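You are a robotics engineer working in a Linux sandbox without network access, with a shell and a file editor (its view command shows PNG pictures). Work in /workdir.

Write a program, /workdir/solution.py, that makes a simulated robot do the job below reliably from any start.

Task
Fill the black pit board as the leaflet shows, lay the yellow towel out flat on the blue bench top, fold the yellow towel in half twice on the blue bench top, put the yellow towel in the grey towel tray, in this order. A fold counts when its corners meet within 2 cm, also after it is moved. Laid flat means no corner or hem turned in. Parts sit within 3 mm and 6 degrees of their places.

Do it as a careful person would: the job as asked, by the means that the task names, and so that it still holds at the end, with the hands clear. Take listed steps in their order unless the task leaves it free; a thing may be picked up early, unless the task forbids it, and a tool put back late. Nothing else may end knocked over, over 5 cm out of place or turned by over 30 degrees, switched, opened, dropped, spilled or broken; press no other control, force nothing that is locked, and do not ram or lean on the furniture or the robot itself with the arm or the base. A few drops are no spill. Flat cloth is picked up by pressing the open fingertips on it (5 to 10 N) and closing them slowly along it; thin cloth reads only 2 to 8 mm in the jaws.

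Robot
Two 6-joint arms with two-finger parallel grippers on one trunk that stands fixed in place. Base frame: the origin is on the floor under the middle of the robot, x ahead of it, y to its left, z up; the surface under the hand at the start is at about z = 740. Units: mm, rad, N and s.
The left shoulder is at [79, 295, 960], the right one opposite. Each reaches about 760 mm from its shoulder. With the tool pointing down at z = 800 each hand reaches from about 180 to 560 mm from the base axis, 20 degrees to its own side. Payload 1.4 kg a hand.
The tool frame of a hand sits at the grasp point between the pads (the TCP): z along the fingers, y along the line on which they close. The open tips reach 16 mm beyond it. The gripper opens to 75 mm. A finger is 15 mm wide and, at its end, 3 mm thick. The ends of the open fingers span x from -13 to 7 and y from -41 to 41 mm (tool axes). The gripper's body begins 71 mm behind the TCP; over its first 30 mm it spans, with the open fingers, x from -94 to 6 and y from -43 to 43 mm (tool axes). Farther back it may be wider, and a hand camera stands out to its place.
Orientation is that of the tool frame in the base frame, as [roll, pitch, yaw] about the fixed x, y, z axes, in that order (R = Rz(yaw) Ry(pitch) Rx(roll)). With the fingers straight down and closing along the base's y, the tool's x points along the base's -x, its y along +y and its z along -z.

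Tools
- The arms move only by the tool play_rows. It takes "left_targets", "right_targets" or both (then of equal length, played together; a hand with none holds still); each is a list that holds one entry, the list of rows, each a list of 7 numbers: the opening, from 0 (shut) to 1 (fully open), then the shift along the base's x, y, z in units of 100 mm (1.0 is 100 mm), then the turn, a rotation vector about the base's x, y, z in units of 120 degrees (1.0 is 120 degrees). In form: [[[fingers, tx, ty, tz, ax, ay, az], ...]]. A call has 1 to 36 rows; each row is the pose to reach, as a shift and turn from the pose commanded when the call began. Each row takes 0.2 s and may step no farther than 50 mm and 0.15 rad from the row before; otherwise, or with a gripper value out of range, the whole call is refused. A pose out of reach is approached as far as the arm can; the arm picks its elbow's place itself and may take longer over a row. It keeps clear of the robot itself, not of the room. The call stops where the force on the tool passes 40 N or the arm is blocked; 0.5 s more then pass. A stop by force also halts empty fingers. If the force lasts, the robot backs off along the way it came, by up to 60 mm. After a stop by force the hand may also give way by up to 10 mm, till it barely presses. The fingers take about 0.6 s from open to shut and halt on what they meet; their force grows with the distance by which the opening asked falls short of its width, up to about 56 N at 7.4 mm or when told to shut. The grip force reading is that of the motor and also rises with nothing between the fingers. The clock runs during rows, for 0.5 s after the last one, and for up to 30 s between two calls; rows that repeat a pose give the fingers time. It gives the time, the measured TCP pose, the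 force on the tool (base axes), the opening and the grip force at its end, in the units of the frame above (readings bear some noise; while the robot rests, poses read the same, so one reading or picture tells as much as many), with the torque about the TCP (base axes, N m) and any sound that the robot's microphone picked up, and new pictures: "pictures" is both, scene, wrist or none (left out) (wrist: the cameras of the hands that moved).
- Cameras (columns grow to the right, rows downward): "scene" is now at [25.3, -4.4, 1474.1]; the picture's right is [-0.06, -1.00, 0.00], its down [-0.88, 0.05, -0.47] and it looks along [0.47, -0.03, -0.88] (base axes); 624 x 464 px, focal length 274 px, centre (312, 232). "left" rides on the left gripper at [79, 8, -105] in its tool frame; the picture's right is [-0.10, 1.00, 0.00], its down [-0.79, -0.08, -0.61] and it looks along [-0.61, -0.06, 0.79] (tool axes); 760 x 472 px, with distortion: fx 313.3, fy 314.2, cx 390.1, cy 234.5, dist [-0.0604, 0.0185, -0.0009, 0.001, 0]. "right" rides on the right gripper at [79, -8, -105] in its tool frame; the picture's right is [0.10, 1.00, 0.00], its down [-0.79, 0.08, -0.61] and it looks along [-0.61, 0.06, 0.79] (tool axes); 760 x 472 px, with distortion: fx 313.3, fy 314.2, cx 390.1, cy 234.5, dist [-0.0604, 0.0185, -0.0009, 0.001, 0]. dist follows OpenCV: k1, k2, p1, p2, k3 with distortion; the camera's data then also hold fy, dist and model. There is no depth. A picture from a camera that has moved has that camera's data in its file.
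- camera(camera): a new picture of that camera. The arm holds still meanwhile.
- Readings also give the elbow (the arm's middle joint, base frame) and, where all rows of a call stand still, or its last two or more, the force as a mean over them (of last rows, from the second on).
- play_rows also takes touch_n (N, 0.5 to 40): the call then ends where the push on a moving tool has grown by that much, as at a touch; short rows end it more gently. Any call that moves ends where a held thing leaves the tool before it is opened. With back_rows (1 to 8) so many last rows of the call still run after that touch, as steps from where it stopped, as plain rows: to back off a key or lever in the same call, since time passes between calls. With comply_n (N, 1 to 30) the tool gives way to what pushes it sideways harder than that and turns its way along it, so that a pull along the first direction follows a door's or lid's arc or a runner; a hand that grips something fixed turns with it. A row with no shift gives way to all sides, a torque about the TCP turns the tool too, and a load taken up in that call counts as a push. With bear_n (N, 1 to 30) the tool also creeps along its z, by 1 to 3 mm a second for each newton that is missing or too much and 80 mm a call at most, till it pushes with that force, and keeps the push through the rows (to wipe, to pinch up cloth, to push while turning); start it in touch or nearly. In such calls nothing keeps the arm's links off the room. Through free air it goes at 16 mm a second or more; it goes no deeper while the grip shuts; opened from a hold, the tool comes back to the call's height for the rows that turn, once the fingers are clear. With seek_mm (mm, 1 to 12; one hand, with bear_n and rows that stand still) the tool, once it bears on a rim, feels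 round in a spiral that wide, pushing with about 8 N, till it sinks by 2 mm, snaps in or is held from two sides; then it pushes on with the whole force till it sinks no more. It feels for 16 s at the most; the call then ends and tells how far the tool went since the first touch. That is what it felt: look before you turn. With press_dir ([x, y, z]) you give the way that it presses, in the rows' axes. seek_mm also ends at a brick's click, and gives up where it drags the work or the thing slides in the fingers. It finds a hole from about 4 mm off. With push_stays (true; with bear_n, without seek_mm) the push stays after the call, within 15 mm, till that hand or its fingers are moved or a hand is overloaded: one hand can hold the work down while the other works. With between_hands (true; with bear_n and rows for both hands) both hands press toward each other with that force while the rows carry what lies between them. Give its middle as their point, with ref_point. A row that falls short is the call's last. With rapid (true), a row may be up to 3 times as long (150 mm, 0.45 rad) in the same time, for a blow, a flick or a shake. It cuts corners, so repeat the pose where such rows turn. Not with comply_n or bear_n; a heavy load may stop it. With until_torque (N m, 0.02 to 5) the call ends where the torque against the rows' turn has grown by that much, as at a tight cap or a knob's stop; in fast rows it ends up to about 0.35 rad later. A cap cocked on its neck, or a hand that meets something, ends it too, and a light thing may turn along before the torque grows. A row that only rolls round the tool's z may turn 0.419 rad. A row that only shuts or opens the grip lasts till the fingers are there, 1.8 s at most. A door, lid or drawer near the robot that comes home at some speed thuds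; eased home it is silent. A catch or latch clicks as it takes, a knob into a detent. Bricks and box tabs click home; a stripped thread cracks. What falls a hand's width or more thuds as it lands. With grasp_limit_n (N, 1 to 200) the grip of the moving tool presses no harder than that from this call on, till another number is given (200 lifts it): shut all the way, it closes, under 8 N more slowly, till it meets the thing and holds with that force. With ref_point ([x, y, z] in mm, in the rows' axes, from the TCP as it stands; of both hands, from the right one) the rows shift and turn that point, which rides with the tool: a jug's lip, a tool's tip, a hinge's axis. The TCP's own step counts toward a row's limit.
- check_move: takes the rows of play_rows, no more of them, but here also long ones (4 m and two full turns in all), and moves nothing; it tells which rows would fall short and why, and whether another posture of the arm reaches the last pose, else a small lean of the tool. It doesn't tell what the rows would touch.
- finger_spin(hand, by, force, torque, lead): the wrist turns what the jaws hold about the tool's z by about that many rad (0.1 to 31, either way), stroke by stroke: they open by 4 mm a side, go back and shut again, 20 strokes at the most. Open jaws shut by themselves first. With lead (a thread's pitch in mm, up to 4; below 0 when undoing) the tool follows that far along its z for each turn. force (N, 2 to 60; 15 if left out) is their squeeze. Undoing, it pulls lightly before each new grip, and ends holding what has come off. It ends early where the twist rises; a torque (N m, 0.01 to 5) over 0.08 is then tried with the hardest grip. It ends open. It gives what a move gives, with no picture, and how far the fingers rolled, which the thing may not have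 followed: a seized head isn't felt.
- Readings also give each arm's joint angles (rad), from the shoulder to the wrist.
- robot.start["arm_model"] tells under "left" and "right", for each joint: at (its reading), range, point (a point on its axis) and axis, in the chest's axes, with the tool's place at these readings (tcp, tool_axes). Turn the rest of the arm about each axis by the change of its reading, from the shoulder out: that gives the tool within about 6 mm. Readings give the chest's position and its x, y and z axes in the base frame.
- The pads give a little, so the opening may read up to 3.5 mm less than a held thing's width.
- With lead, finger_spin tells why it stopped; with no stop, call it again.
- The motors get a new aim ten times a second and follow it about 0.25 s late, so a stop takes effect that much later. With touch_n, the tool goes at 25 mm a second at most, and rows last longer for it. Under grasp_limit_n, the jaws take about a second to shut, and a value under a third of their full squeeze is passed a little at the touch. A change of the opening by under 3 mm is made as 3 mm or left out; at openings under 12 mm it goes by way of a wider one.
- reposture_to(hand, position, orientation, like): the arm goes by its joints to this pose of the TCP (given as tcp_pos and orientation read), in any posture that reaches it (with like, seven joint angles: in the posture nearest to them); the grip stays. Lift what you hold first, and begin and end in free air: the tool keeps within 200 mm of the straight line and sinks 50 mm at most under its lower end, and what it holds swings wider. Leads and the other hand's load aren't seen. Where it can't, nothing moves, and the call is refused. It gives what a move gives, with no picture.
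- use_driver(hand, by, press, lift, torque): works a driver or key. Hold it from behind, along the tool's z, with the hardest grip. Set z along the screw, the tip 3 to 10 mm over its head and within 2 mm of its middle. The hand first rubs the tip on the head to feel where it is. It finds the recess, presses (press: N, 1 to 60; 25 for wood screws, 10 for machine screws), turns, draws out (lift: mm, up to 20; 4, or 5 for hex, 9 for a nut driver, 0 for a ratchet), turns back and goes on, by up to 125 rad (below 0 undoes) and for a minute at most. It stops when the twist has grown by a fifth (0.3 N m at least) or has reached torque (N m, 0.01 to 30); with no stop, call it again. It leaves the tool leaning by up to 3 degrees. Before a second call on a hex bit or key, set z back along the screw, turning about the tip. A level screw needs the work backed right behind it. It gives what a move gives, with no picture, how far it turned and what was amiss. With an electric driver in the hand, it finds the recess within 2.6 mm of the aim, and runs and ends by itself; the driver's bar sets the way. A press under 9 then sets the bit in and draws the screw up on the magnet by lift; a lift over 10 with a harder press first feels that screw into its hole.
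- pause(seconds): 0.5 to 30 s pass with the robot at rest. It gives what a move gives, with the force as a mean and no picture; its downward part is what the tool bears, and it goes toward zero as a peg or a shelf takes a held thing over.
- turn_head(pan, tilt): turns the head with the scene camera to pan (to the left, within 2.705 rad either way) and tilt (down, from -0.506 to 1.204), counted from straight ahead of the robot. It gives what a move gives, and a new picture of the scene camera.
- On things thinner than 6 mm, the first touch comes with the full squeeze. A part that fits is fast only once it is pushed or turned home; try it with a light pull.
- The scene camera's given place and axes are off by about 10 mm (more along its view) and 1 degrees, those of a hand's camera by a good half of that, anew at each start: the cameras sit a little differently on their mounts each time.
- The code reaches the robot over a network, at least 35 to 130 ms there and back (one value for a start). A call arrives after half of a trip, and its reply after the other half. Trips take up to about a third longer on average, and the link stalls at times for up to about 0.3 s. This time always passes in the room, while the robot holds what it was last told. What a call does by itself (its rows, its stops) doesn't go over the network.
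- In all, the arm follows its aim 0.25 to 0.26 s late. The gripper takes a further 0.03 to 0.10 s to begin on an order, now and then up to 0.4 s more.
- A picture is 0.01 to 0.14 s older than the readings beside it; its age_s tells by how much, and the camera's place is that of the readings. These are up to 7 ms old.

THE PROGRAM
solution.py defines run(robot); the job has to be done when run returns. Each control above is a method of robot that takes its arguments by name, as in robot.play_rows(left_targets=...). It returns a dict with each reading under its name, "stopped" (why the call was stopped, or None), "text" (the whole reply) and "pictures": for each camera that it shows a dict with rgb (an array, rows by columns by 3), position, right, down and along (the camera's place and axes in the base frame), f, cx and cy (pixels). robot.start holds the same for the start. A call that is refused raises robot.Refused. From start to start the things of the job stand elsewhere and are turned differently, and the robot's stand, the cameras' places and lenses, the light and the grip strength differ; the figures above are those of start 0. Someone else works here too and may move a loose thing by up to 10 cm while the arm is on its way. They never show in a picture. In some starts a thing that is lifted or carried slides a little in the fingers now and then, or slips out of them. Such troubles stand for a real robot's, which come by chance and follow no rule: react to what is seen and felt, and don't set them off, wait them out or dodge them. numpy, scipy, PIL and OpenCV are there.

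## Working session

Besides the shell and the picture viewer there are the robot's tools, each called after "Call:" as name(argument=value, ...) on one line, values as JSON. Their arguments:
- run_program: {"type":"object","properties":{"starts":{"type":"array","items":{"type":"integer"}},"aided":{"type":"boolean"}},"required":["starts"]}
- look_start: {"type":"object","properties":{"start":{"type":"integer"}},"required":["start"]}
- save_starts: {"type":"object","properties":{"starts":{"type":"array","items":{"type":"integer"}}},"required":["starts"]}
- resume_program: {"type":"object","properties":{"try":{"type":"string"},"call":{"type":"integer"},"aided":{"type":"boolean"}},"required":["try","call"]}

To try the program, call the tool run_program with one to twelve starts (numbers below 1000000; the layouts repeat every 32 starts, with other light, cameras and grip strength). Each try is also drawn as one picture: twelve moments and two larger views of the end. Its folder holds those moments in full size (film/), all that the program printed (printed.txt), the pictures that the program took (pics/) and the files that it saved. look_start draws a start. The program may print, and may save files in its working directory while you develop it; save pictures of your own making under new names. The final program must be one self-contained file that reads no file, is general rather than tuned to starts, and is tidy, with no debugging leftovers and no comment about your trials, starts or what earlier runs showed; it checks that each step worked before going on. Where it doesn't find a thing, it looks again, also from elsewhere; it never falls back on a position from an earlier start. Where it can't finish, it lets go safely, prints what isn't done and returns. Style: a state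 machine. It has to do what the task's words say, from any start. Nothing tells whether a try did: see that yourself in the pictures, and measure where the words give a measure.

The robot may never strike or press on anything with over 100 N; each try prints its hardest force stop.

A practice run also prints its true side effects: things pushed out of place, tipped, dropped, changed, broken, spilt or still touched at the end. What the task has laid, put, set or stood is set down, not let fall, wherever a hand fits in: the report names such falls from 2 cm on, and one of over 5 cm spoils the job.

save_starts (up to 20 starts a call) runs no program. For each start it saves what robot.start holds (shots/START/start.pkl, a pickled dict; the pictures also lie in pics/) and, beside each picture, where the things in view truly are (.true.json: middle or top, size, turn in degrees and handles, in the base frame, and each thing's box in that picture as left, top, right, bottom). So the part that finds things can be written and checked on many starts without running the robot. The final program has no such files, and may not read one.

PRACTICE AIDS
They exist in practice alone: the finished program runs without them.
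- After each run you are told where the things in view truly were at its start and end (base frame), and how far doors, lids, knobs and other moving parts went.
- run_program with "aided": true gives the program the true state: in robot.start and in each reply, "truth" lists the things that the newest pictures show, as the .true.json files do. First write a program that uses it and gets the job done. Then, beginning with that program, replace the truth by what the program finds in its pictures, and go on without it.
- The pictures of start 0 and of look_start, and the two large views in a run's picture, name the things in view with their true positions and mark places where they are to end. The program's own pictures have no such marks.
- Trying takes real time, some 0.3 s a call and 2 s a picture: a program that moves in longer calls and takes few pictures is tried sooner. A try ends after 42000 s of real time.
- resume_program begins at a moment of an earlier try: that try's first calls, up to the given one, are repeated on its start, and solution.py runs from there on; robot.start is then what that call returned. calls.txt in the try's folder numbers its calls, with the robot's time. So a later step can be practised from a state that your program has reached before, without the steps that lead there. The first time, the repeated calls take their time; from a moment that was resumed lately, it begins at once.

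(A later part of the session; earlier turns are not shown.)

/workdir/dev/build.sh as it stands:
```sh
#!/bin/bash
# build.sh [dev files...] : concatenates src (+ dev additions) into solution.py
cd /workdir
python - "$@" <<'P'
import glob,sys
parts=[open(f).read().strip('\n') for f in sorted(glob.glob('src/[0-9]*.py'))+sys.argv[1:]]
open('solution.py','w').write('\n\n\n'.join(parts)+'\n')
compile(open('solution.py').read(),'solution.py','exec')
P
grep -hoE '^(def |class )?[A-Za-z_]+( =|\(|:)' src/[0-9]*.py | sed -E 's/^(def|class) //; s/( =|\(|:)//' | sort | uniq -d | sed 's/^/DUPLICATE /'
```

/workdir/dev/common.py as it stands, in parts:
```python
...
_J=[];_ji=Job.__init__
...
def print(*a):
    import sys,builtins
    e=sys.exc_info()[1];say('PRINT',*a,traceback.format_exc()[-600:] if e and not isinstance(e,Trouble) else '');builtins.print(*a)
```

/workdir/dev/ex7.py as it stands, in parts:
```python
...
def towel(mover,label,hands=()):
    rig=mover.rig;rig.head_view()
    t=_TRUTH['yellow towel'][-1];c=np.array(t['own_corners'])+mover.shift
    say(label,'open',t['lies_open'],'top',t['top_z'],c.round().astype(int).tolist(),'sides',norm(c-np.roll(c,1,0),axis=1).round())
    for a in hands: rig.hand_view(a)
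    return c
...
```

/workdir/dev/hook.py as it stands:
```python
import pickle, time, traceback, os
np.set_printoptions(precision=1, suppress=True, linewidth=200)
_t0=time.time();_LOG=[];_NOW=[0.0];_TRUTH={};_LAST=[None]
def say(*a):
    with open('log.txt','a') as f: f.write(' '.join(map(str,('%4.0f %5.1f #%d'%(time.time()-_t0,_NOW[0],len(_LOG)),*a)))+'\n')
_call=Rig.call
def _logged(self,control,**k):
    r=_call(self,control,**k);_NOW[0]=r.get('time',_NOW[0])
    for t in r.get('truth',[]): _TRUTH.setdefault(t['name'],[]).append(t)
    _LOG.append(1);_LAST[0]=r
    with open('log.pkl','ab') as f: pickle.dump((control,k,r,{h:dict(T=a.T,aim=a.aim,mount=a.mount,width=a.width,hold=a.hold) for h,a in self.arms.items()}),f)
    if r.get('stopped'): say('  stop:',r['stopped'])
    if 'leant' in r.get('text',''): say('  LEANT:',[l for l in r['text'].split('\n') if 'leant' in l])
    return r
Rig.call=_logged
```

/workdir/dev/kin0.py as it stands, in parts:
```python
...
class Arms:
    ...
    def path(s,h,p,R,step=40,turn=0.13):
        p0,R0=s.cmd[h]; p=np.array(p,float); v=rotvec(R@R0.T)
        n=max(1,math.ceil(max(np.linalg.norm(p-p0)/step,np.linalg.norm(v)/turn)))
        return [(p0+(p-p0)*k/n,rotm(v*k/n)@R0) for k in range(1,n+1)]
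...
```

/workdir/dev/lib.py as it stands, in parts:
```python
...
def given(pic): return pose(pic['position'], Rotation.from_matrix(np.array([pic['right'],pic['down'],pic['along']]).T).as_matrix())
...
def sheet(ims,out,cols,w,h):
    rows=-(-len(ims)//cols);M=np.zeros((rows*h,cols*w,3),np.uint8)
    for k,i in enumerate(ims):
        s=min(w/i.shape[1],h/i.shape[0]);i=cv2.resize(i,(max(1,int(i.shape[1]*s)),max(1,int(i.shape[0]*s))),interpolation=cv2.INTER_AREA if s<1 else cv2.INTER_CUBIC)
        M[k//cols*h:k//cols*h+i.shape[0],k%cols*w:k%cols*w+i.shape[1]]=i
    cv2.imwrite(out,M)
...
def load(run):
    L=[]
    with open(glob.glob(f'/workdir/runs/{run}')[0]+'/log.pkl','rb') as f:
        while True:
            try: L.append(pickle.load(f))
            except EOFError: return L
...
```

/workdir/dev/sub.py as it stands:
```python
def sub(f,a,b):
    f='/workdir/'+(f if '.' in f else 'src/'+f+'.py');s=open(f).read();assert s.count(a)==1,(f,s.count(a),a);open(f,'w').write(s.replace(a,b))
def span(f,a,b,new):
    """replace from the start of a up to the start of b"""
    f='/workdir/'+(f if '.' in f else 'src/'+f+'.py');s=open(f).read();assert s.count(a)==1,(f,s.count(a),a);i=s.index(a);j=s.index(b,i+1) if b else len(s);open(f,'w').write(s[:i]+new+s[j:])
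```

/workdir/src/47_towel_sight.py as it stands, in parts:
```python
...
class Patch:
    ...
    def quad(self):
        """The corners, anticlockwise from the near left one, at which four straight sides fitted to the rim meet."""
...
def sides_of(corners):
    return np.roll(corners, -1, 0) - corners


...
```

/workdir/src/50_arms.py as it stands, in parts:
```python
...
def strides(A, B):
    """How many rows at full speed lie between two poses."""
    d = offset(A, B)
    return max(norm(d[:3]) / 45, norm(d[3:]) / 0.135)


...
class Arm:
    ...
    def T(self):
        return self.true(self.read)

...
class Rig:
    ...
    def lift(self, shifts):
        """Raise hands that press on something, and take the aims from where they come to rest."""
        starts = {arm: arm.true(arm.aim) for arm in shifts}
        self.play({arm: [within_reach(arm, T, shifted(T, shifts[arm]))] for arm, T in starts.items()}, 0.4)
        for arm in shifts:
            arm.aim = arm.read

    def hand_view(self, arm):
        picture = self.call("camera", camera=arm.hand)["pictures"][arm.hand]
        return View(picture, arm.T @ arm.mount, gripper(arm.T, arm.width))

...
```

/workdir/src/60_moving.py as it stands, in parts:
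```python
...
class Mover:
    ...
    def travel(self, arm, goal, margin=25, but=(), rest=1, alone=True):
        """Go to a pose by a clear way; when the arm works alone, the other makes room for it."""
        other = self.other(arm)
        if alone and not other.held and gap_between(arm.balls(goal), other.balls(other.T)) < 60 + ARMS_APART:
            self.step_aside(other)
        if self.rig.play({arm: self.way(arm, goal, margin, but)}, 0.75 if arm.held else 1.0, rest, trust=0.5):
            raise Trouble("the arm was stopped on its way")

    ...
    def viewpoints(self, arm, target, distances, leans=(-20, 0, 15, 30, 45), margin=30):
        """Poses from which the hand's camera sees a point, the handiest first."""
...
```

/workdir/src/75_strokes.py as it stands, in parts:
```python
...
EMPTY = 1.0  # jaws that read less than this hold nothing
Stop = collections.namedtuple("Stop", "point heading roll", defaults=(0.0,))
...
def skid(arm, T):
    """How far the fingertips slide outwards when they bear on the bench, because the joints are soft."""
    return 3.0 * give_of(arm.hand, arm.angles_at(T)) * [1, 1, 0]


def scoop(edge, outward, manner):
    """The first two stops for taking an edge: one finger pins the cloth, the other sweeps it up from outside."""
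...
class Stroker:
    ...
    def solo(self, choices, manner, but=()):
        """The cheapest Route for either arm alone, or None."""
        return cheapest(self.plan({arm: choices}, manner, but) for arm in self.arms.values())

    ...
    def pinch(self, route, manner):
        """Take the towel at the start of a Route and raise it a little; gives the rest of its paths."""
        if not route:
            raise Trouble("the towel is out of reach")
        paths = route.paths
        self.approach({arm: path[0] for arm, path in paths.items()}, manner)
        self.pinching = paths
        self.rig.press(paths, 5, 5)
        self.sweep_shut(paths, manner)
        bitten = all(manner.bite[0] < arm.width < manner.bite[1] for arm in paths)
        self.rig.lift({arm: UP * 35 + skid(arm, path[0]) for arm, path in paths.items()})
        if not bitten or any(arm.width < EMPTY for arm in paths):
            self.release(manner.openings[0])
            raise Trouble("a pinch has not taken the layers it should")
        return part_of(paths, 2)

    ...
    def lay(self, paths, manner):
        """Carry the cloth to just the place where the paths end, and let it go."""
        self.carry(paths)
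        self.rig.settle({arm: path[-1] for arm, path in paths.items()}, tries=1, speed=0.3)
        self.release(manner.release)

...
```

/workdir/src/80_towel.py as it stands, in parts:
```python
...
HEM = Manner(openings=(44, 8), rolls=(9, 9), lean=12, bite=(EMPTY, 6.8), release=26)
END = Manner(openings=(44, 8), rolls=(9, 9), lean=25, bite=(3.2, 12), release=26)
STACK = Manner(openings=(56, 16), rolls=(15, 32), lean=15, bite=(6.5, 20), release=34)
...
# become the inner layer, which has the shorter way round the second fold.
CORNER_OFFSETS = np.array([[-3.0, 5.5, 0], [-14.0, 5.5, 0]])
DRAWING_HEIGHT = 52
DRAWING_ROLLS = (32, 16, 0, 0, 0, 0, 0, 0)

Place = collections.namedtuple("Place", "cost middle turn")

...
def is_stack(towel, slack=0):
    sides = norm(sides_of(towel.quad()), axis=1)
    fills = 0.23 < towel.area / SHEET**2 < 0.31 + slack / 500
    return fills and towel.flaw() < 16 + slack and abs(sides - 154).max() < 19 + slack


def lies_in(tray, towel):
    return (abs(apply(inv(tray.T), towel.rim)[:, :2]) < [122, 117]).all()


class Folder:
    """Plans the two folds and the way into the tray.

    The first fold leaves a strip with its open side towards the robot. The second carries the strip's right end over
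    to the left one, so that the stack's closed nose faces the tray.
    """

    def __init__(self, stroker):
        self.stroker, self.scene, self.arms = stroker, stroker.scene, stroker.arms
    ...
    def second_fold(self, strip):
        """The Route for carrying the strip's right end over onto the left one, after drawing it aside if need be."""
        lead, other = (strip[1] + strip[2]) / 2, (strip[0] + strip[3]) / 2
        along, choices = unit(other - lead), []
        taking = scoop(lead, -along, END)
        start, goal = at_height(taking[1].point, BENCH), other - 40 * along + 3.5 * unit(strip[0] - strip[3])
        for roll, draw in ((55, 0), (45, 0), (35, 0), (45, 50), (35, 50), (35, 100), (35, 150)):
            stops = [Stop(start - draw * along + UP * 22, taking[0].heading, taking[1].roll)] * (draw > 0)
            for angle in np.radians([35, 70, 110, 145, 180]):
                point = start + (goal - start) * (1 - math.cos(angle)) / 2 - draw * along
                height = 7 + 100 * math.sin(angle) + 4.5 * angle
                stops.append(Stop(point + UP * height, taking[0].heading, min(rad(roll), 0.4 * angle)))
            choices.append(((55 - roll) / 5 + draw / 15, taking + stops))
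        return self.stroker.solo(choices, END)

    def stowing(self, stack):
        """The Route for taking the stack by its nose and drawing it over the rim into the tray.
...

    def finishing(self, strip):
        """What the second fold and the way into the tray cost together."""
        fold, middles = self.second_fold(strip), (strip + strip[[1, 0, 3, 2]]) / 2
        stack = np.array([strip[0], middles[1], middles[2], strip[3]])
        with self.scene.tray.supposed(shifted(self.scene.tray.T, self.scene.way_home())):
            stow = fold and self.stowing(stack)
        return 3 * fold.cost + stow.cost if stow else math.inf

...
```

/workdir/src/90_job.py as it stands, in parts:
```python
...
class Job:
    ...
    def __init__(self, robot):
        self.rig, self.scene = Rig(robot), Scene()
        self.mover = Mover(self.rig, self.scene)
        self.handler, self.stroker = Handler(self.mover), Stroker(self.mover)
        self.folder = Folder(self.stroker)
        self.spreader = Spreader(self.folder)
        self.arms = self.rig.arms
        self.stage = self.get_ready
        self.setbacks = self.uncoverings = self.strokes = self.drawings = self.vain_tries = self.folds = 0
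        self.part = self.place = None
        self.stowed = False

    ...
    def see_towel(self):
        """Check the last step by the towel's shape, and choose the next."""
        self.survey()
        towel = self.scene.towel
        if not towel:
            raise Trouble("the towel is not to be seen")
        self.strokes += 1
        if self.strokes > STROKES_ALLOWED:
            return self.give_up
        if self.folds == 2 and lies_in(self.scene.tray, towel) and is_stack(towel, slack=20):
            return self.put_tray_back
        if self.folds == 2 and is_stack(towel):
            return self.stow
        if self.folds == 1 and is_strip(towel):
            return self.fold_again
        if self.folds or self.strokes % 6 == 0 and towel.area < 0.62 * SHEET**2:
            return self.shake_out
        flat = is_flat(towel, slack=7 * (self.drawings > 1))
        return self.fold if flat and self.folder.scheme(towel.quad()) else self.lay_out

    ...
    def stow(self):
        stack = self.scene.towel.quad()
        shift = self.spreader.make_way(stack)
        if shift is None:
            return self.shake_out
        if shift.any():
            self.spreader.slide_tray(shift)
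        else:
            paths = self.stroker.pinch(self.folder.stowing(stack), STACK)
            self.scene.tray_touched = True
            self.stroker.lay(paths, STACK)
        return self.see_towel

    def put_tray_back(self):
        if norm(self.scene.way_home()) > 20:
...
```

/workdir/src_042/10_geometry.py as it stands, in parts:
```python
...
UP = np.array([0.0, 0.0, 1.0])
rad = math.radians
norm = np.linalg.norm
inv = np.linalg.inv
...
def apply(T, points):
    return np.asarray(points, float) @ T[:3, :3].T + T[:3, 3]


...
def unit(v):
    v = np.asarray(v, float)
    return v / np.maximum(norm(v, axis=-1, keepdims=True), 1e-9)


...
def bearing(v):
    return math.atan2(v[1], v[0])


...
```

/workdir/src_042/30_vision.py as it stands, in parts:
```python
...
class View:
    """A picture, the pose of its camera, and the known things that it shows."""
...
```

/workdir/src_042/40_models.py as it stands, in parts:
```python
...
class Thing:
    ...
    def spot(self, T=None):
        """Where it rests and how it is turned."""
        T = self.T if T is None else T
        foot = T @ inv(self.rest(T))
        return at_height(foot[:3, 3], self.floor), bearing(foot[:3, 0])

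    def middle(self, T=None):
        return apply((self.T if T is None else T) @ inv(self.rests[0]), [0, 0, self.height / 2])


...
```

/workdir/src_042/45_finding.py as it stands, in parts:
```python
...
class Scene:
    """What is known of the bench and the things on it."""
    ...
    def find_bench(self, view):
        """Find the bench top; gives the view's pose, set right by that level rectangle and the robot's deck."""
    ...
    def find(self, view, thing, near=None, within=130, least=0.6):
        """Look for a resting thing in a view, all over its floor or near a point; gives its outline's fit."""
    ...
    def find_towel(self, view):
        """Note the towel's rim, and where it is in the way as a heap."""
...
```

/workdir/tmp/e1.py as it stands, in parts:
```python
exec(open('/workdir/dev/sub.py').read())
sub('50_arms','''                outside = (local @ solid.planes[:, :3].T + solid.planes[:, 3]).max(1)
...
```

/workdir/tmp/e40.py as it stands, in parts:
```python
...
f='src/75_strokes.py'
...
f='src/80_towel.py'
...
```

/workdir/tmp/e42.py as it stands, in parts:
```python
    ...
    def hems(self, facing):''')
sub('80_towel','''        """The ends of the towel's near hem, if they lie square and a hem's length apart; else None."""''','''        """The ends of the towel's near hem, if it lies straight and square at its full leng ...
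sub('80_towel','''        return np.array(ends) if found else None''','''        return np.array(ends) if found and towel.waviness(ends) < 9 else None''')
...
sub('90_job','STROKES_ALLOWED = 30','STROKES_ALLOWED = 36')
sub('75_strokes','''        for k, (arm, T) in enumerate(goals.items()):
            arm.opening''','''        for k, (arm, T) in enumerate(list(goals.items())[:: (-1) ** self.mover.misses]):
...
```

```bash
cd /workdir; for k in END STACK HEM; do echo $k; grep -h -A1 "shut $k" runs/03[89]_start*/log.txt runs/04[0-2]_start*/log.txt | python -c "
import sys,re
t=sys.stdin.read().split('--');o=[]
for b in t:
    l=b.strip().split('\n')
    if len(l)<2: continue
    a=re.findall(r'\], ([\d.]+)\)',l[0]);c=re.findall(r'\(([\d.]+), \[',l[1])
    o+=list(zip(map(float,a),map(float,c)))
print(sorted(o,key=lambda x:x[1]))"; done; sed -n '/shut STACK/,$p' runs/042_start507/log.txt | cut -c1-330 | tail -22; cat dev/towel_log.py | head -50
```

```text
END
[(8.2, 3.7), (4.3, 3.9), (5.0, 5.0), (5.1, 5.1), (5.2, 5.2), (8.5, 5.2), (6.0, 5.2), (8.7, 5.5), (5.5, 5.5), (5.6, 5.6), (5.8, 5.8), (6.4, 6.2), (6.7, 6.4), (6.5, 6.5), (7.5, 6.6), (7.2, 6.8), (6.8, 6.8), (7.6, 7.0), (7.9, 7.0), (7.7, 7.3), (8.4, 7.6), (8.2, 7.7), (8.3, 7.7), (8.2, 7.8), (8.5, 7.8), (8.1, 7.8), (8.4, 8.0), (8.5, 8.1), (8.3, 8.1), (8.5, 8.5), (8.5, 8.5), (8.6, 8.6)]
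STACK
[(8.3, 8.1), (8.3, 8.2), (8.4, 8.2), (8.2, 8.2), (8.4, 8.3), (8.6, 8.3), (8.4, 8.4), (8.8, 8.5), (8.7, 8.5), (8.6, 8.5), (8.5, 8.5), (8.9, 8.6), (8.9, 8.6), (8.6, 8.6), (8.6, 8.6), (8.7, 8.7), (8.7, 8.7), (8.7, 8.7), (9.0, 8.8), (8.8, 8.8), (9.3, 8.8), (8.8, 8.8), (8.8, 8.8), (8.8, 8.8), (9.1, 9.0), (9.0, 9.0), (9.1, 9.1), (9.8, 9.8), (13.3, 12.9), (13.4, 13.4)]
HEM
[(2.6, 2.5), (2.6, 2.6), (2.7, 2.7), (2.8, 2.8), (2.8, 2.8), (3.4, 3.0), (3.1, 3.1), (3.1, 3.1), (3.2, 3.2), (3.2, 3.2), (3.2, 3.2), (3.6, 3.2), (3.4, 3.4), (3.4, 3.4), (3.5, 3.5), (3.5, 3.5), (3.6, 3.6), (3.6, 3.6), (3.6, 3.6), (3.6, 3.6), (3.6, 3.6), (3.7, 3.7), (3.7, 3.7), (3.7, 3.7), (3.7, 3.7), (3.7, 3.7), (3.7, 3.7), (3.8, 3.7), (3.7, 3.7), (3.7, 3.7), (4.1, 3.7), (3.7, 3.7), (3.8, 3.8), (3.8, 3.8), (3.8, 3.8), (3.8, 3.8), (3.8, 3.8), (3.8, 3.8), (3.8, 3.8), (3.8, 3.8), (3.8, 3.8), (3.8, 3.8), (3.8, 3.8), (3.8, 3.8), (3.8, 3.8), (3.8, 3.8), (3.8, 3.8), (3.9, 3.9), (3.9, 3.9), (3.9, 3.9), (3.9, 3.9), (3.9, 3.9), (3.9, 3.9), (3.9, 3.9), (3.9, 3.9), (4.0, 4.0), (4.0, 4.0), (4.0, 4.0), (4.0, 4.0), (4.0, 4.0), (4.0, 4.0), (4.0, 4.0), (4.0, 4.0), (4.0, 4.0), (4.1, 4.1), (4.1, 4.1), (4.1, 4.1), (4.1, 4.1), (4.2, 4.2), (4.2, 4.2), (4.2, 4.2), (4.2, 4.2), (5.2, 5.2), (5.2, 5.2)]
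2762 690.3 #509 shut STACK [('r', [394, 254], '2/35/15', '4/35/0', 'miss', [2, 1, 5], [11, 9, 7], 8.5)] was 
2782 691.7 #510 lifted [(8.5, [405, 264, 32])] 
2887 699.5 #513 carry ([('r', [592, -137, 24], array([ 8., 14.,  1.]), 8.1)], '')
2899 700.6 #514 letgo [('r', [595, -140, 27], 7.8)] 
2987 712.4 #518 >put_tray_back area 0.251 sides [140 147 135 176] flaw 9 q01 [[511,-45],[520,-185]]
3040 723.6 #524 letgo [('r', [485, -98, 20], 2.6)] 
3061 726.9 #526 slide_tray [-24.8  52.8   0. ]
3068 731.0 #528 >put_tray_back area 0.252 sides [141 150 138 170] flaw 9 q01 [[497,3],[500,-138]]
3075 734.9 #530 find_board (array([561.8, 480. , 740. ]), 0.026536612066818902)
3096 745.5 #538 astray []
3104 750.4 #539 PRINT The board is filled, and the folded towel lies in the tray. 
def corners_now():
    t=_TRUTH['yellow towel'][-1];return np.array(t['own_corners'])+getattr(_J[0],'frame',0),t
def cs():
    if not _TRUTH: return ''
    J=_J[0];c=corners_now()[0];d=cdist(c,c)
    if d.max()<90:
        c=c[np.argsort(c[:,2])];return 'at %s rel %s GAP %.0f flat %.0f'%((c[0]-[0,0,740]).round().astype(int).tolist(),(c[1:]-c[0]).round().astype(int).tolist(),d.max(),cdist(c[:,:2],c[:,:2]).max())
    if np.sort(d,1)[:,1].max()<60:
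        P=sorted({tuple(sorted((i,np.argsort(d[i])[1]),key=lambda k:c[k,2])) for i in range(4)},key=lambda p:-c[p[0],1])
        return 'pairs '+' '.join('%s+%s'%((c[a]-[0,0,740]).round().astype(int).tolist(),(c[b]-c[a]).round().astype(int).tolist()) for a,b in P)
    return str((c-[0,0,740]).round().astype(int).tolist())
def towel_note(label):
    J=_J[0];P=J.scene.towel
    if not P: return say(label,'no towel')
    q=P.quad();m='%s area %.3f sides %s flaw %.0f q01 %s'%(label,P.area/SHEET**2,norm(sides_of(q),axis=1).round().astype(int),P.flaw(),q[:2,:2].round().astype(int).tolist())
    if _TRUTH: m+=' | open %.2f %s'%(corners_now()[1]['lies_open'],cs())
    say(m.replace(', ',','))
def sty(T):
    h=bearing(np.cross(T[:3,1],UP));return '%d/%d/%d'%(round(math.degrees(h)),round(math.degrees(math.asin(T[:3,2]@level(h)))),round(math.degrees(math.asin(T[2,1]))))
def _ends(P): return (apply(P[-1],[0,0,16.2])-[0,0,740]).round().astype(int)
traced(Stroker,'displacement',lambda S,r,a,p:(a.hand[0],r[0][:2],round(float(r[1]),2)))
def tips_of(a): return apply(a.T,FINGERTIPS)
def _mname(m): return [k for k in ('CORNER','TIP','HEM','END','STACK','WALL') if globals()[k] is m][0]
_sw=Stroker.sweep_shut
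def _sweep(S,paths,m):
    b=[(tips_of(a)-apply(P[0],[0,0,16.2])).round().astype(int).tolist() for a,P in paths.items()];c=cs();_sw(S,paths,m)
    say('shut',_mname(m),[(a.hand[0],_ends(P[1:2])[:2].tolist(),sty(P[0]),sty(P[-1]),'miss',e,(tips_of(a)-apply(P[1],[0,0,16.2])).round().astype(int).tolist(),a.width) for (a,P),e in zip(paths.items(),b)],'was',c)
Stroker.sweep_shut=_sweep
_lift=Rig.lift
def _lift2(R,arms):
    r=_lift(R,arms)
    if _J[0].stroker.pinching: say('lifted',[(a.width,_ends([a.T]).tolist()) for a in arms],cs());[R.hand_view(a) for a in arms]
    return r
Rig.lift=_lift2
traced(Stroker,'pinch',lambda *a:None)
traced(Stroker,'carry',lambda S,r,paths,*a,**k:(S.rig.head_view() and [(a.hand[0],_ends(P).tolist(),(a.T[:3,3]-P[-1][:3,3]).round(),a.width) for a,P in paths.items()],cs()))
traced(Folder,'see_corners',lambda F,r,t,g:(None if r is None else r[:,:2].round().tolist(),'guess',g[:,:2].round().tolist()))
_rel=Stroker.release
def _release(S,o): say('letgo',[(a.hand[0],_ends([a.T]).tolist(),a.width) for a in S.pinching],cs());_rel(S,o)
Stroker.release=_release
traced(Spreader,'slide_tray',lambda F,r,s:s);traced(Spreader,'draw_near');traced(Spreader,'make_room',lambda F,r:(r[0].middle[:2],round(r[0].turn,1),r[1][:2]))
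traced(Job,'see_towel',lambda J,r:towel_note('>'+r.__name__))
```

```bash
cd /workdir; cat dev/pics.py; python dev/pics.py 4 042_start507:506-528 ; grep -n "see_towel\|>\|make_room\|slide" runs/042_start507/log.txt | cut -c1-170
```

```text
"""pics.py cols run:call ... : the pictures of those (1-based) log entries; run:a-b for a range"""
exec(open('/workdir/dev/lib.py').read())
ims=[];cols=int(sys.argv[1]);C={}
for a in sys.argv[2:]:
    run,n=a.split(':');L=C.setdefault(run,None) or load(run);C[run]=L;lo,hi=(n.split('-')*2)[:2] if '-' in n else (n,n)
    for k in range(int(lo),int(hi)+1):
        for name,p in L[k-1][2].get('pictures',{}).items():
            im=p['rgb'][...,::-1];im=(im if name=='scene' else im[::-1,::-1]).copy();cv2.putText(im,f'{run[-3:]} #{k} {name}',(4,22),0,.8,(0,255,255),2);ims.append(im)
W=1600//cols;sheet(ims,'/workdir/tmp/a.png',cols,W,int(W*.62));print(len(ims))
4
129:1812 543.2 #427 >lay_out area 0.366 sides [126 217 224 191] flaw 29 q01 [[453,266],[444,141]]
130:1815 543.2 #427 make_room (array([435., 210.]), np.float64(0.0), array([0., 0.]))
137:1952 569.5 #442 >lay_out area 0.667 sides [321 286 210 215] flaw 34 q01 [[280,295],[433,13]]
145:2213 609.0 #462 >fold area 0.987 sides [296 293 295 293] flaw 6 q01 [[303,364],[299,68]]
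156:2438 646.8 #486 >fold_again area 0.512 sides [303 148 303 149] flaw 8 q01 [[316,372],[312,69]]
162:2634 673.4 #502 >stow area 0.276 sides [163 157 151 153] flaw 14 q01 [[319,376],[312,213]]
169:2987 712.4 #518 >put_tray_back area 0.251 sides [140 147 135 176] flaw 9 q01 [[511,-45],[520,-185]]
171:3061 726.9 #526 slide_tray [-24.8  52.8   0. ]
172:3068 731.0 #528 >put_tray_back area 0.252 sides [141 150 138 170] flaw 9 q01 [[497,3],[500,-138]]
```

View /workdir/tmp/a.png

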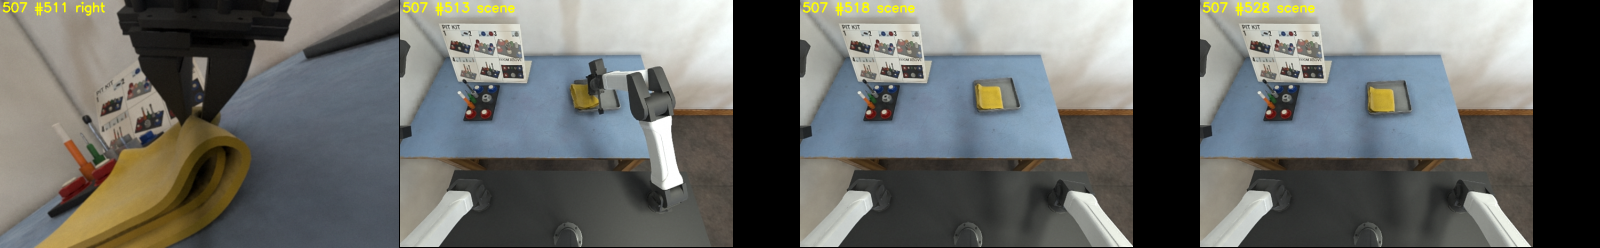

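```bash
cd /workdir; cat > tmp/c1.py <<'P'
exec(open('/workdir/dev/lib.py').read())
ims=[]
for s in (507,480,485,488,494,499,502,511):
    L=load(f'042_start{s}');P=[r['pictures']['scene'] for c,k,r,st in L if 'scene' in r.get('pictures',{})]
    for p in P[-3:] if s==507 else P[-1:]:
        im=p['rgb'];m=(im[...,0].astype(int)-im[...,2]>70)&(im[...,1].astype(int)-im[...,2]>50);m=cv2.erode(m.astype(np.uint8),np.ones((5,5)));y,x=[int(np.median(a)) for a in np.nonzero(m)]
        ims.append(im[y-50:y+50,x-60:x+60,::-1].copy())
sheet(ims,'tmp/a.png',5,320,270)
P
python tmp/c1.py; cat src/47_towel_sight.py
```

```text
# ---------------------------------------------------------------- seeing the towel

SHEET = 296.0
PACE = 2.0


def yellow(view):
    """How much each pixel looks like the towel, from 0 to 1."""
    red, blue = view.tones[..., 1], view.tones[..., 2]
    return np.clip((-blue - 0.15) / 0.5, 0, 1) * (red > -0.15) * (red < 0.2 - 0.3 * blue)


def area(polygon):
    return cv2.contourArea(polygon[:, :2].astype(np.float32))


class Patch:
    """The rim of the towel as a picture shows it: evenly spaced points, with the cloth to their left."""

    def __init__(self, ring):
        ring = ring[:: 1 if cv2.contourArea(ring[:, :2].astype(np.float32), True) > 0 else -1]
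        ring = gaussian_filter1d(ring, 1.5, axis=0, mode="wrap")
        run = np.r_[0, np.cumsum(norm(np.roll(ring, -1, 0) - ring, axis=1))]
        s = np.arange(0, run[-1], PACE)
        self.rim = np.c_[np.interp(s, run[:-1], ring[:, 0]), np.interp(s, run[:-1], ring[:, 1]), np.full(len(s), BENCH)]
        self.area = area(self.rim)
        moments = cv2.moments(self.rim[:, :2].astype(np.float32))
        self.middle = np.array([moments["m10"] / moments["m00"], moments["m01"] / moments["m00"], BENCH])

    @staticmethod
    def seen(view, low, high, z=BENCH + 4, cell=1.5):
        """The largest yellow patch within a rectangle, or None."""
        plan = Plan(view, low, high, z, cell)
        mask = ((plan.of(yellow(view).astype(np.float32)) > 0.5) & plan.seen).astype(np.uint8)
        mask = cv2.morphologyEx(mask, cv2.MORPH_OPEN, np.ones((3, 3)))
        rings = cv2.findContours(mask, cv2.RETR_EXTERNAL, cv2.CHAIN_APPROX_NONE)[0]
        ring = max((plan.points[ring[:, 0, 1], ring[:, 0, 0]] for ring in rings), key=area, default=None)
        return Patch(ring) if ring is not None and area(ring) > 2500 else None

    def depth(self, point):
        """How far a point lies inside the rim."""
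        return cv2.pointPolygonTest(self.rim[:, :2].astype(np.float32), (float(point[0]), float(point[1])), True)

    def turns(self, near, far):
        """How far the rim turns to the left at each point, judged by the stretches from near to far on both sides."""
        near, far = int(near / PACE), int(far / PACE)
        before = np.roll(self.rim, near, 0) - np.roll(self.rim, far, 0)
        after = np.roll(self.rim, -far, 0) - np.roll(self.rim, -near, 0)
        return np.arctan2(np.cross(before, after)[:, 2], (before * after).sum(1))

    def tips(self):
        """The indices of the rim's pointed places."""
        turns = self.turns(0, 16)
        return np.flatnonzero((turns == maximum_filter1d(turns, 15, mode="wrap")) & (turns > rad(40)))

    def inward(self, k):
        """The direction from a point of the rim into the cloth."""
        return unit(np.cross(UP, self.rim[(k + 11) % len(self.rim)] - self.rim[k - 11]))

    def corner(self, guess, turn):
        """The square corner near a guess that has a side along a direction, or None."""
        axes = rz(turn).T[:2]
        runs = abs(unit(np.roll(self.rim, -3, 0) - np.roll(self.rim, 3, 0)) @ axes.T) > 0.85
        for reach in (75, 50):
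            near = norm(self.rim - guess, axis=1) < reach
            sides = [(self.rim[near & runs[:, 1 - k]] - guess) @ axes[k] for k in (0, 1)]
            if min(map(len, sides)) < 8:
                return None
            guess = guess + [np.median(side) for side in sides] @ axes
        return guess if self.depth(guess) > -12 else None

    def waviness(self, ends):
        """How far the rim strays from the straight line between two neighbouring corners."""
        along, across = (offsets[0] for offsets in side_offsets(self.rim, np.array(ends)))
        return abs(across[(abs(along - 0.5) < 0.45) & (abs(across) < 40)]).max(initial=0)

    def hems(self, facing):
        """Stretches of the rim that may be a whole hem, as (doubt, first index, last index), the likeliest first.

        Those whose outer side faces in the given direction are preferred.
        """
        sharp, bends, choices = self.turns(0, 12), self.turns(0, 22), []
        for a, b in itertools.permutations(self.tips(), 2):
            stretch = np.arange(a, a + (b - a) % len(self.rim)) % len(self.rim)
            length, chord = len(stretch) * PACE, self.rim[b] - self.rim[a]
            if 120 < norm(chord) < SHEET + 15 and length < 1.5 * SHEET:
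                doubt = abs(length - SHEET + 12) / 30 + (length - norm(chord)) / 60
                doubt += 6 * (bends[stretch[12:-12]] ** 2).mean() + 4 * np.maximum(0, rad(75) - sharp[[a, b]]).sum()
                choices.append((doubt + 1.5 * (1 - unit(chord) @ level(facing + math.pi / 2)), a, b))
        return sorted(choices)

    def quad(self):
        """The corners, anticlockwise from the near left one, at which four straight sides fitted to the rim meet."""
        box = np.c_[cv2.boxPoints(cv2.minAreaRect(self.rim[:, :2].astype(np.float32))), np.full(4, BENCH)]
        box = np.array(sorted(box, key=lambda corner: bearing(corner - self.middle)))
        along, across = side_offsets(self.rim, box)
        lines = []
        for k in range(4):
            own = (abs(across).argmin(0) == k) & (abs(along[k] - 0.5) < 0.44)
            points = self.rim[own] if own.sum() > 4 else box[[k, (k + 1) % 4]]
            dx, dy, x, y = cv2.fitLine(points[:, :2].astype(np.float32), cv2.DIST_L2, 0, 0.01, 0.01).ravel()
            lines.append(np.cross([x, y, 1], [x + dx, y + dy, 1]))
        meets = np.cross(np.roll(lines, 1, 0), lines)
        corners = np.c_[meets[:, :2] / meets[:, 2:], np.full(4, BENCH)]
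        return np.roll(corners, -unit(sides_of(corners))[:, 1].argmin(), 0)

    def flaw(self):
        """How far the rim and its four straight sides lie apart at the most."""
        corners = self.quad()
        return max(abs(side_offsets(self.rim, corners)[1].min(0)).max(), *(-self.depth(c) for c in corners))


def sides_of(corners):
    return np.roll(corners, -1, 0) - corners


def side_offsets(points, corners):
    """For each side of a polygon and each point: its share of the way along that side, and how far it lies inside."""
    sides, reach = sides_of(corners)[:, None], points - corners[:, None]
    return (reach * sides).sum(2) / (sides**2).sum(2), np.cross(unit(sides), reach)[..., 2]
```

View /workdir/tmp/a.png

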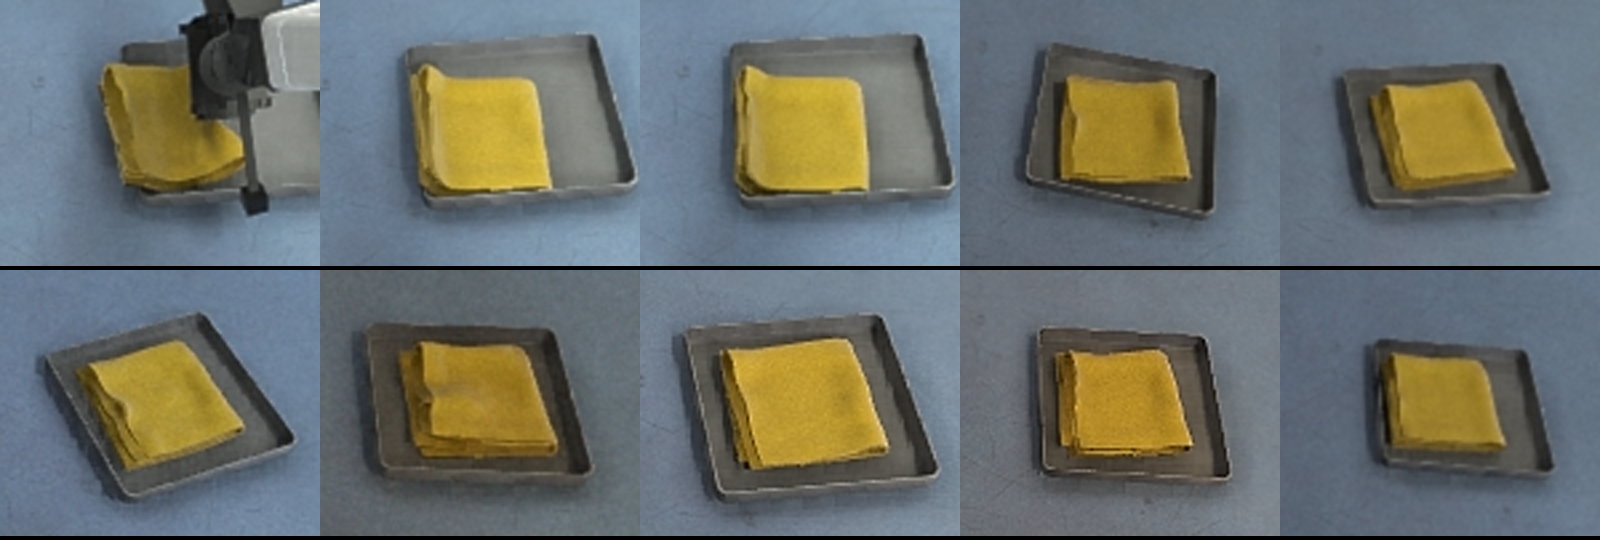

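```bash
cd /workdir; cat > tmp/c2.py <<'P'
exec(open('/workdir/dev/lib.py').read())
for d in sorted(glob.glob('/workdir/runs/04[012]_start*')):
    if 'folded towel lies' not in open(d+'/log.txt').read(): continue
    L=load(os.path.basename(d));P=[r['pictures']['scene'] for c,k,r,st in L if 'scene' in r.get('pictures',{})];del L
    S=Scene();v=View(P[-1],given(P[-1]))
    try: v.T=S.find_bench(v)
    except Trouble: print(d,'bench');continue
    S.find_towel(v);f=S.find(v,S.tray,S.towel.middle,least=0.5)
    if not f: print(d,'tray');continue
    r=apply(inv(f.T),S.towel.rim)[:,:2];q=S.towel.quad()
    print(d[-12:],'mid',apply(inv(f.T),q.mean(0))[:2].round(),'room',([109,104]-abs(r).max(0)).round(),'turn',round(math.degrees(bearing(f.T[:3,0]))),'off',(q.mean(0)-f.T[:3,3])[:2].round(),norm(sides_of(q),axis=1).round())
P
python tmp/c2.py
```

```text
040_start419 mid [0. 1.] room [24. 22.] turn 120 off [-1. -0.] [168. 158. 156. 160.]
040_start420 mid [  1. -14.] room [26. -2.] turn 72 off [14. -4.] [165. 162. 145. 173.]
040_start424 mid [-7. -8.] room [19. 10.] turn 109 off [10. -4.] [165. 158. 157. 165.]
040_start425 mid [ -1. -14.] room [28. -1.] turn 88 off [14. -2.] [161. 168. 147. 176.]
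040_start427 mid [ -3. -10.] room [22.  8.] turn 107 off [10. -0.] [165. 163. 159. 167.]
040_start435 mid [-0. -5.] room [25. 13.] turn 95 off [5. 0.] [160. 162. 153. 155.]
040_start438 mid [-6. -9.] room [21. 10.] turn 82 off [ 8. -7.] [161. 160. 149. 167.]
040_start442 mid [-15.  -5.] room [ 8. 14.] turn 97 off [  7. -15.] [172. 159. 160. 163.]
040_start445 mid [  3. -17.] room [20. -8.] turn 87 off [17.  2.] [165. 173. 155. 179.]
041_start453 mid [-8. -3.] room [21. 18.] turn 93 off [ 4. -8.] [157. 151. 155. 156.]
041_start460 mid [ -6. -12.] room [17.  4.] turn 107 off [13. -2.] [165. 164. 157. 166.]
041_start464 mid [ -0. -13.] room [23.  4.] turn 108 off [12.  4.] [163. 161. 155. 168.]
041_start466 mid [  2. -13.] room [24.  5.] turn 71 off [12. -3.] [162. 165. 146. 164.]
041_start468 mid [ -5. -11.] room [10. -5.] turn 107 off [12. -1.] [168. 166. 157. 167.]
041_start469 mid [ 7. -6.] room [22. 15.] turn 95 off [5. 7.] [162. 152. 153. 160.]
041_start472 mid [  5. -12.] room [26.  6.] turn 73 off [13.  2.] [156. 159. 144. 171.]
041_start476 mid [ -2. -16.] room [22.  4.] turn 105 off [16.  3.] [160. 152. 161. 166.]
042_start480 mid [ 0. -0.] room [20. 12.] turn 76 off [ 0. -0.] [165. 152. 150. 161.]
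042_start485 mid [ -5. -10.] room [20.  8.] turn 93 off [10. -4.] [163. 162. 156. 167.]
042_start488 mid [  0. -13.] room [26. 13.] turn 109 off [12.  5.] [163. 153. 153. 153.]
042_start491 mid [  1. -13.] room [18.  5.] turn 107 off [12.  5.] [163. 156. 160. 160.]
042_start494 mid [-11. -13.] room [13.  1.] turn 88 off [ 13. -12.] [164. 167. 152. 175.]
042_start499 mid [ -1. -11.] room [28. 10.] turn 95 off [11.  0.] [159. 161. 149. 158.]
042_start502 mid [ 6. -8.] room [20.  8.] turn 87 off [8. 6.] [169. 163. 152. 159.]
042_start506 mid [ -2. -13.] room [21.  1.] turn 98 off [13. -0.] [166. 163. 157. 172.]
042_start507 mid [37.  9.] room [-1. 13.] turn 94 off [-11.  36.] [141. 150. 138. 170.]
042_start511 mid [11. 25.] room [12.  0.] turn -3 off [13. 24.] [159. 165. 147. 167.]
```

```bash
cd /workdir; cat tmp/w8.py; python tmp/w8.py 2>&1 | tail -50 | cut -c1-200
```

```text
import numpy as np,itertools
np.set_printoptions(precision=1,suppress=True,linewidth=200)
# run, hand, bench(6), tray(6)
R='''40 l 9 7 13 5 7 1 8 8 6 0 1 -5
40 l 7 5 5 16 6 1 6 6 4 7 4 -6
40 r 12 5 8 4 11 -2 12 8 6 -1 9 -7
40 l 10 7 12 13 7 1 9 5 5 5 0 -7
40 r 12 4 9 9 6 -6 11 4 7 6 2 -8
40 r 8 6 8 11 4 -2 8 2 4 10 -3 -4
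40 l 8 6 -4 0 -2 -1 6 5 -7 -6 -4 -11
40 r 15 6 5 9 8 -1 12 6 2 5 4 -4
40 r 17 7 12 -4 17 -7 17 11 6 -5 11 -10
40 r 12 8 13 7 10 -1 12 7 12 3 11 -6
41 l 3 6 -6 4 -1 -1 4 7 -6 1 -4 -3
41 l 8 5 8 8 3 -2 4 1 0 0 -8 -13
41 l 2 3 -2 5 -1 -9 2 2 -2 -1 -3 -15
41 r 9 6 10 8 9 -2 5 0 1 -2 2 -11
41 l 0 1 2 7 1 -9 -1 2 -5 -4 -6 -17
41 l 7 4 0 13 5 8 5 4 -5 11 -2 2
41 l 3 2 0 2 1 -1 5 4 1 -3 3 -6
41 l 6 4 7 13 6 -2 7 3 9 8 5 -9
41 l 6 3 2 7 -1 -7 6 4 1 5 -2 -9
41 r 17 3 14 8 7 -8 10 3 9 6 2 -6'''
T42={480:(-2,0,-13,12,-10,-1),485:(5.3,8.3,8.7,3.7,5.2,-5.9),488:(2.9,2.1,-3.4,-6.2,-3.8,-18.9),491:(7.4,5.5,.4,2,.7,-10.4),494:(9.3,7.6,23,2,15.7,-7.6),499:(4.5,4.5,-9.4,-3,-12.4,-12.7),502:(14.5,9.3,-5.2,-4.7,.5,-9),506:(14.2,1.6,12.5,4.8,7.3,-7.8),511:(4,2,3,2,4,-8)}
import re
H42={s:re.findall(r"shut END \[\('(.)'",open('/workdir/runs/042_start%d/log.txt'%s).read())[-1] for s in T42}
B=[];T=[];H=[]
for l in R.split('\n'):
    w=l.split();v=np.array(w[2:],float).reshape(2,6)
    if w[0]=='40': v+=[-4.5,-1,-4,3,-1.5,2]
    B.append(v[0]);T.append(v[1]);H.append(w[1])
HB=np.array(H);T+=[np.array(v) for v in T42.values()];H=np.array(H+list(H42.values()));B=np.array(B);T=np.array(T);print(H42)
for n,X,h in(('bench',B,HB),('tray',T,H)):
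    for k in 'lr': print(n,k,(h==k).sum(),X[h==k].mean(0),X[h==k].std(0))
print(np.corrcoef(T.T).round(2))
def gap(X):
    P=np.concatenate([np.zeros((len(X),1,2)),X.reshape(-1,3,2)],1);return np.linalg.norm(P[:,:,None]-P[:,None],axis=3).max((1,2))
rng=np.random.default_rng(0)
for split in (0,1):
    B2,T2=B.copy(),T.copy()
    if split: B2[HB=='r']-=[0,0,5,0,5,0];T2[H=='r']-=[0,0,5,0,5,0]
    S=rng.multivariate_normal(T2.mean(0),np.cov(T2.T)*1.1,3000);Q=rng.multivariate_normal(B2.mean(0),np.cov(B2.T)*1.1,3000)
    print('now',(gap(S)>20).mean(),(gap(Q)>20).mean(),gap(S).mean());res=[]
    for bl,br,s,gx,gy in itertools.product(range(-8,-1,2),range(-4,3,2),range(-2,5,2),range(-4,5,2),range(0,9,2)):
        d=np.array([bl,s,gx+br,gy-s,gx,gy]);res.append(((gap(S+d)>20).mean()+(gap(Q+d)>20).mean(),(gap(S+d)>20).mean(),gap(S+d).mean(),bl,br,s,gx,gy))
    for r in sorted(res)[:4]: print(np.round(r,3).tolist())
    d=np.array(sorted(res)[0][3:]);d=np.array([d[0],d[2],d[3]+d[1],d[4]-d[2],d[3],d[4]]);print(np.sort(gap(T2+d)),np.sort(gap(B2+d)))
{480: 'l', 485: 'l', 488: 'r', 491: 'r', 494: 'r', 499: 'l', 502: 'r', 506: 'r', 511: 'l'}
bench l 12 [ 4.2  4.1  1.8  8.8  2.1 -1.1] [2.2 1.6 5.3 5.1 3.1 5. ]
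bench r 8 [ 9.4  4.9  6.9  8.8  7.9 -2.1] [3.8 1.4 3.9 4.3 3.6 3.1]
tray l 16 [ 3.4  3.9 -1.6  3.1 -2.2 -7.4] [2.4 2.2 6.1 5.2 5.2 5. ]
tray r 13 [ 8.3  4.7  3.9  2.9  3.8 -7.5] [3.5 3.1 7.3 5.4 5.5 4.3]
[[ 1.   0.5  0.5 -0.1  0.6  0.1]
 [ 0.5  1.   0.2 -0.2  0.5  0.2]
 [ 0.5  0.2  1.   0.2  0.8  0.1]
 [-0.1 -0.2  0.2  1.   0.1  0.8]
 [ 0.6  0.5  0.8  0.1  1.   0.2]
 [ 0.1  0.2  0.1  0.8  0.2  1. ]]
now 0.147 0.079 16.010814812767173
[0.138, 0.064, 14.181, -8.0, 0.0, 4.0, -2.0, 6.0]
[0.14, 0.071, 14.337, -8.0, -2.0, 4.0, -2.0, 6.0]
[0.14, 0.095, 14.826, -8.0, 0.0, 4.0, -2.0, 4.0]
[0.141, 0.104, 14.957, -8.0, -2.0, 4.0, -2.0, 4.0]
[ 9.2  9.5 10.  10.  10.6 10.8 11.2 11.3 11.3 11.7 11.7 11.9 12.2 12.5 13.  13.4 13.6 13.6 13.9 14.8 15.  15.1 16.3 17.  18.7 19.  20.5 21.1 21.4] [ 7.8  9.6 10.4 10.4 11.2 11.2 11.7 12.  12.2 12.8 13
now 0.207 0.06433333333333334 16.887903648812408
[0.129, 0.077, 14.529, -8.0, -2.0, 4.0, 0.0, 6.0]
[0.133, 0.077, 14.578, -8.0, -2.0, 2.0, 0.0, 4.0]
[0.134, 0.082, 14.604, -8.0, 0.0, 4.0, -2.0, 6.0]
[0.135, 0.081, 14.671, -8.0, -4.0, 4.0, 2.0, 6.0]
[ 9.   9.2  9.4 10.  10.  10.  11.  11.  11.3 11.7 11.7 11.9 12.2 12.6 13.  13.2 13.5 14.4 14.5 14.8 15.3 16.5 16.6 16.9 17.3 17.6 19.4 20.5 24.6] [ 7.8  9.5 10.  10.4 11.  11.2 11.2 11.2 11.7 12.  12
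```

```bash
cd /workdir; cat > tmp/e2.py <<'P'
exec(open('/workdir/dev/sub.py').read())
sub('80_towel','bite=(3.2, 12)','bite=(4.5, 12)')
sub('80_towel','[[-3.0, 5.5, 0], [-14.0, 5.5, 0]]','[[-10.5, 8.5, 0], [-15.0, 8.5, 0]]')
sub('80_towel','other - 40 * along + 3.5 * unit','other - 34.5 * along + 5 * unit')
sub('75_strokes','''        bitten = all(manner.bite[0] < arm.width < manner.bite[1] for arm in paths)
        self.rig.lift({arm: UP * 35 + skid(arm, path[0]) for arm, path in paths.items()})
        if not bitten or any(arm.width < EMPTY for arm in paths):
''','''        widths = [arm.width for arm in paths]
        self.rig.lift({arm: UP * 35 + skid(arm, path[0]) for arm, path in paths.items()})
        if not all(manner.bite[0] < width < manner.bite[1] for width in widths + [arm.width for arm in paths]):
''')
sub('80_towel','''    return (abs(apply(inv(tray.T), towel.rim)[:, :2]) < [122, 117]).all()
''','''    return (abs(apply(inv(tray.T), towel.rim)[:, :2]) < [122, 117]).all()


def way_in(tray, stack):
    """The shift that takes a stack to the tray's middle. Being thick, it shows farther off than it lies."""
    return tray.spot()[0] - stack.mean(0) + [8, 0, 0]


def off_centre(tray, stack):
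    return abs(way_in(tray, stack) @ tray.T[:3, :3]).max()
''')
sub('80_towel','''    def finishing(self, strip):''','''    def centring(self, stack):
        """The Route for drawing a stack that leans on a wall of the tray, or hangs over it, to the middle."""
        pull, outwards = way_in(self.scene.tray, stack), unit(np.cross(sides_of(stack), UP))
        k = (outwards @ pull).argmax()
        taking = scoop(stack[k] + sides_of(stack)[k] / 2, outwards[k], STACK)
        tips, heading, _ = taking[1]
        stops = [Stop(tips + share * pull + UP * z, heading, -rad(roll)) for share, z, roll in CENTRING]
        return self.stroker.solo([(0, taking + stops)], STACK)

    def finishing(self, strip):''')
sub('80_towel','''DRAWING_ROLLS = (32, 16, 0, 0, 0, 0, 0, 0)
''','''DRAWING_ROLLS = (32, 16, 0, 0, 0, 0, 0, 0)
CENTRING = ((0.2, 36, 28), (0.7, 36, 12), (1.1, 22, 0))  # share of the way, height, roll
''')
sub('90_job','''        if self.folds == 2 and lies_in(self.scene.tray, towel) and is_stack(towel, slack=20):
            return self.put_tray_back
''','''        if self.folds == 2 and is_stack(towel, slack=20) and off_centre(self.scene.tray, towel.quad()) < 110:
            return self.centre_stack
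''')
sub('90_job','''        else:
            paths = self.stroker.pinch(self.folder.stowing(stack), STACK)
            self.scene.tray_touched = True
            self.stroker.lay(paths, STACK)
        return self.see_towel
''','''        else:
            self.draw_stack(self.folder.stowing(stack))
        return self.see_towel

    def draw_stack(self, route):
        paths = self.stroker.pinch(route, STACK)
        self.scene.tray_touched = True
        self.stroker.lay(paths, STACK)

    def centre_stack(self):
        """See that the stack lies well within the tray's walls, and draw it further in if not."""
        tray, stack = self.scene.tray, self.scene.towel.quad()
        inside = lies_in(tray, self.scene.towel)
        settled = inside and (off_centre(tray, stack) < 31 or self.centrings > 1)
        route = not settled and self.folder.centring(stack)
        if not route:
            return self.put_tray_back if inside else self.shake_out
        self.centrings += 1
        self.draw_stack(route)
        return self.see_towel
''')
sub('90_job','''        self.setbacks = self.uncoverings = self.strokes = self.drawings = self.vain_tries = self.folds = 0
''','''        self.setbacks = self.uncoverings = self.strokes = 0
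        self.drawings = self.vain_tries = self.folds = self.centrings = 0
''')
P
python tmp/e2.py
cat > dev/resume.py <<'P'
class _U(pickle.Unpickler):
    def find_class(s,m,n): return globals()[n] if m=='__main__' else super().find_class(m,n)
def resumed(robot,name):
    J=_U(open(f'/workdir/tmp/job_{name}.pkl','rb')).load();J.rig.robot=robot;J.stage=getattr(J,J.stage);_J.append(J)
    for t in robot.start.get('truth',[]): _TRUTH.setdefault(t['name'],[]).append(t)
    return J
P
cat > tmp/x1.py <<'P'
def run(robot):
    J=resumed(robot,'042_start482_178');M=J.mover;arm=J.arms['left'];P=np.array([378,301,760.])
    J.rig.hand_view(arm);say([t for t in _LAST[0]['truth'] if 'socket' in t['name']])
    for arm,D,n in ((J.arms['left'],(230,300,380),9),(J.arms['right'],(330,420),2)):
        seen=[]
        for T in M.viewpoints(arm,P,D):
            if len(seen)<n and all(strides(T,o)>4.5 for o in seen): seen.append(T);M.travel(arm,T);J.rig.hand_view(arm)
P
dev/build.sh dev/hook.py dev/common.py dev/towel_log.py dev/resume.py tmp/x1.py
```

```text
(no output)
```

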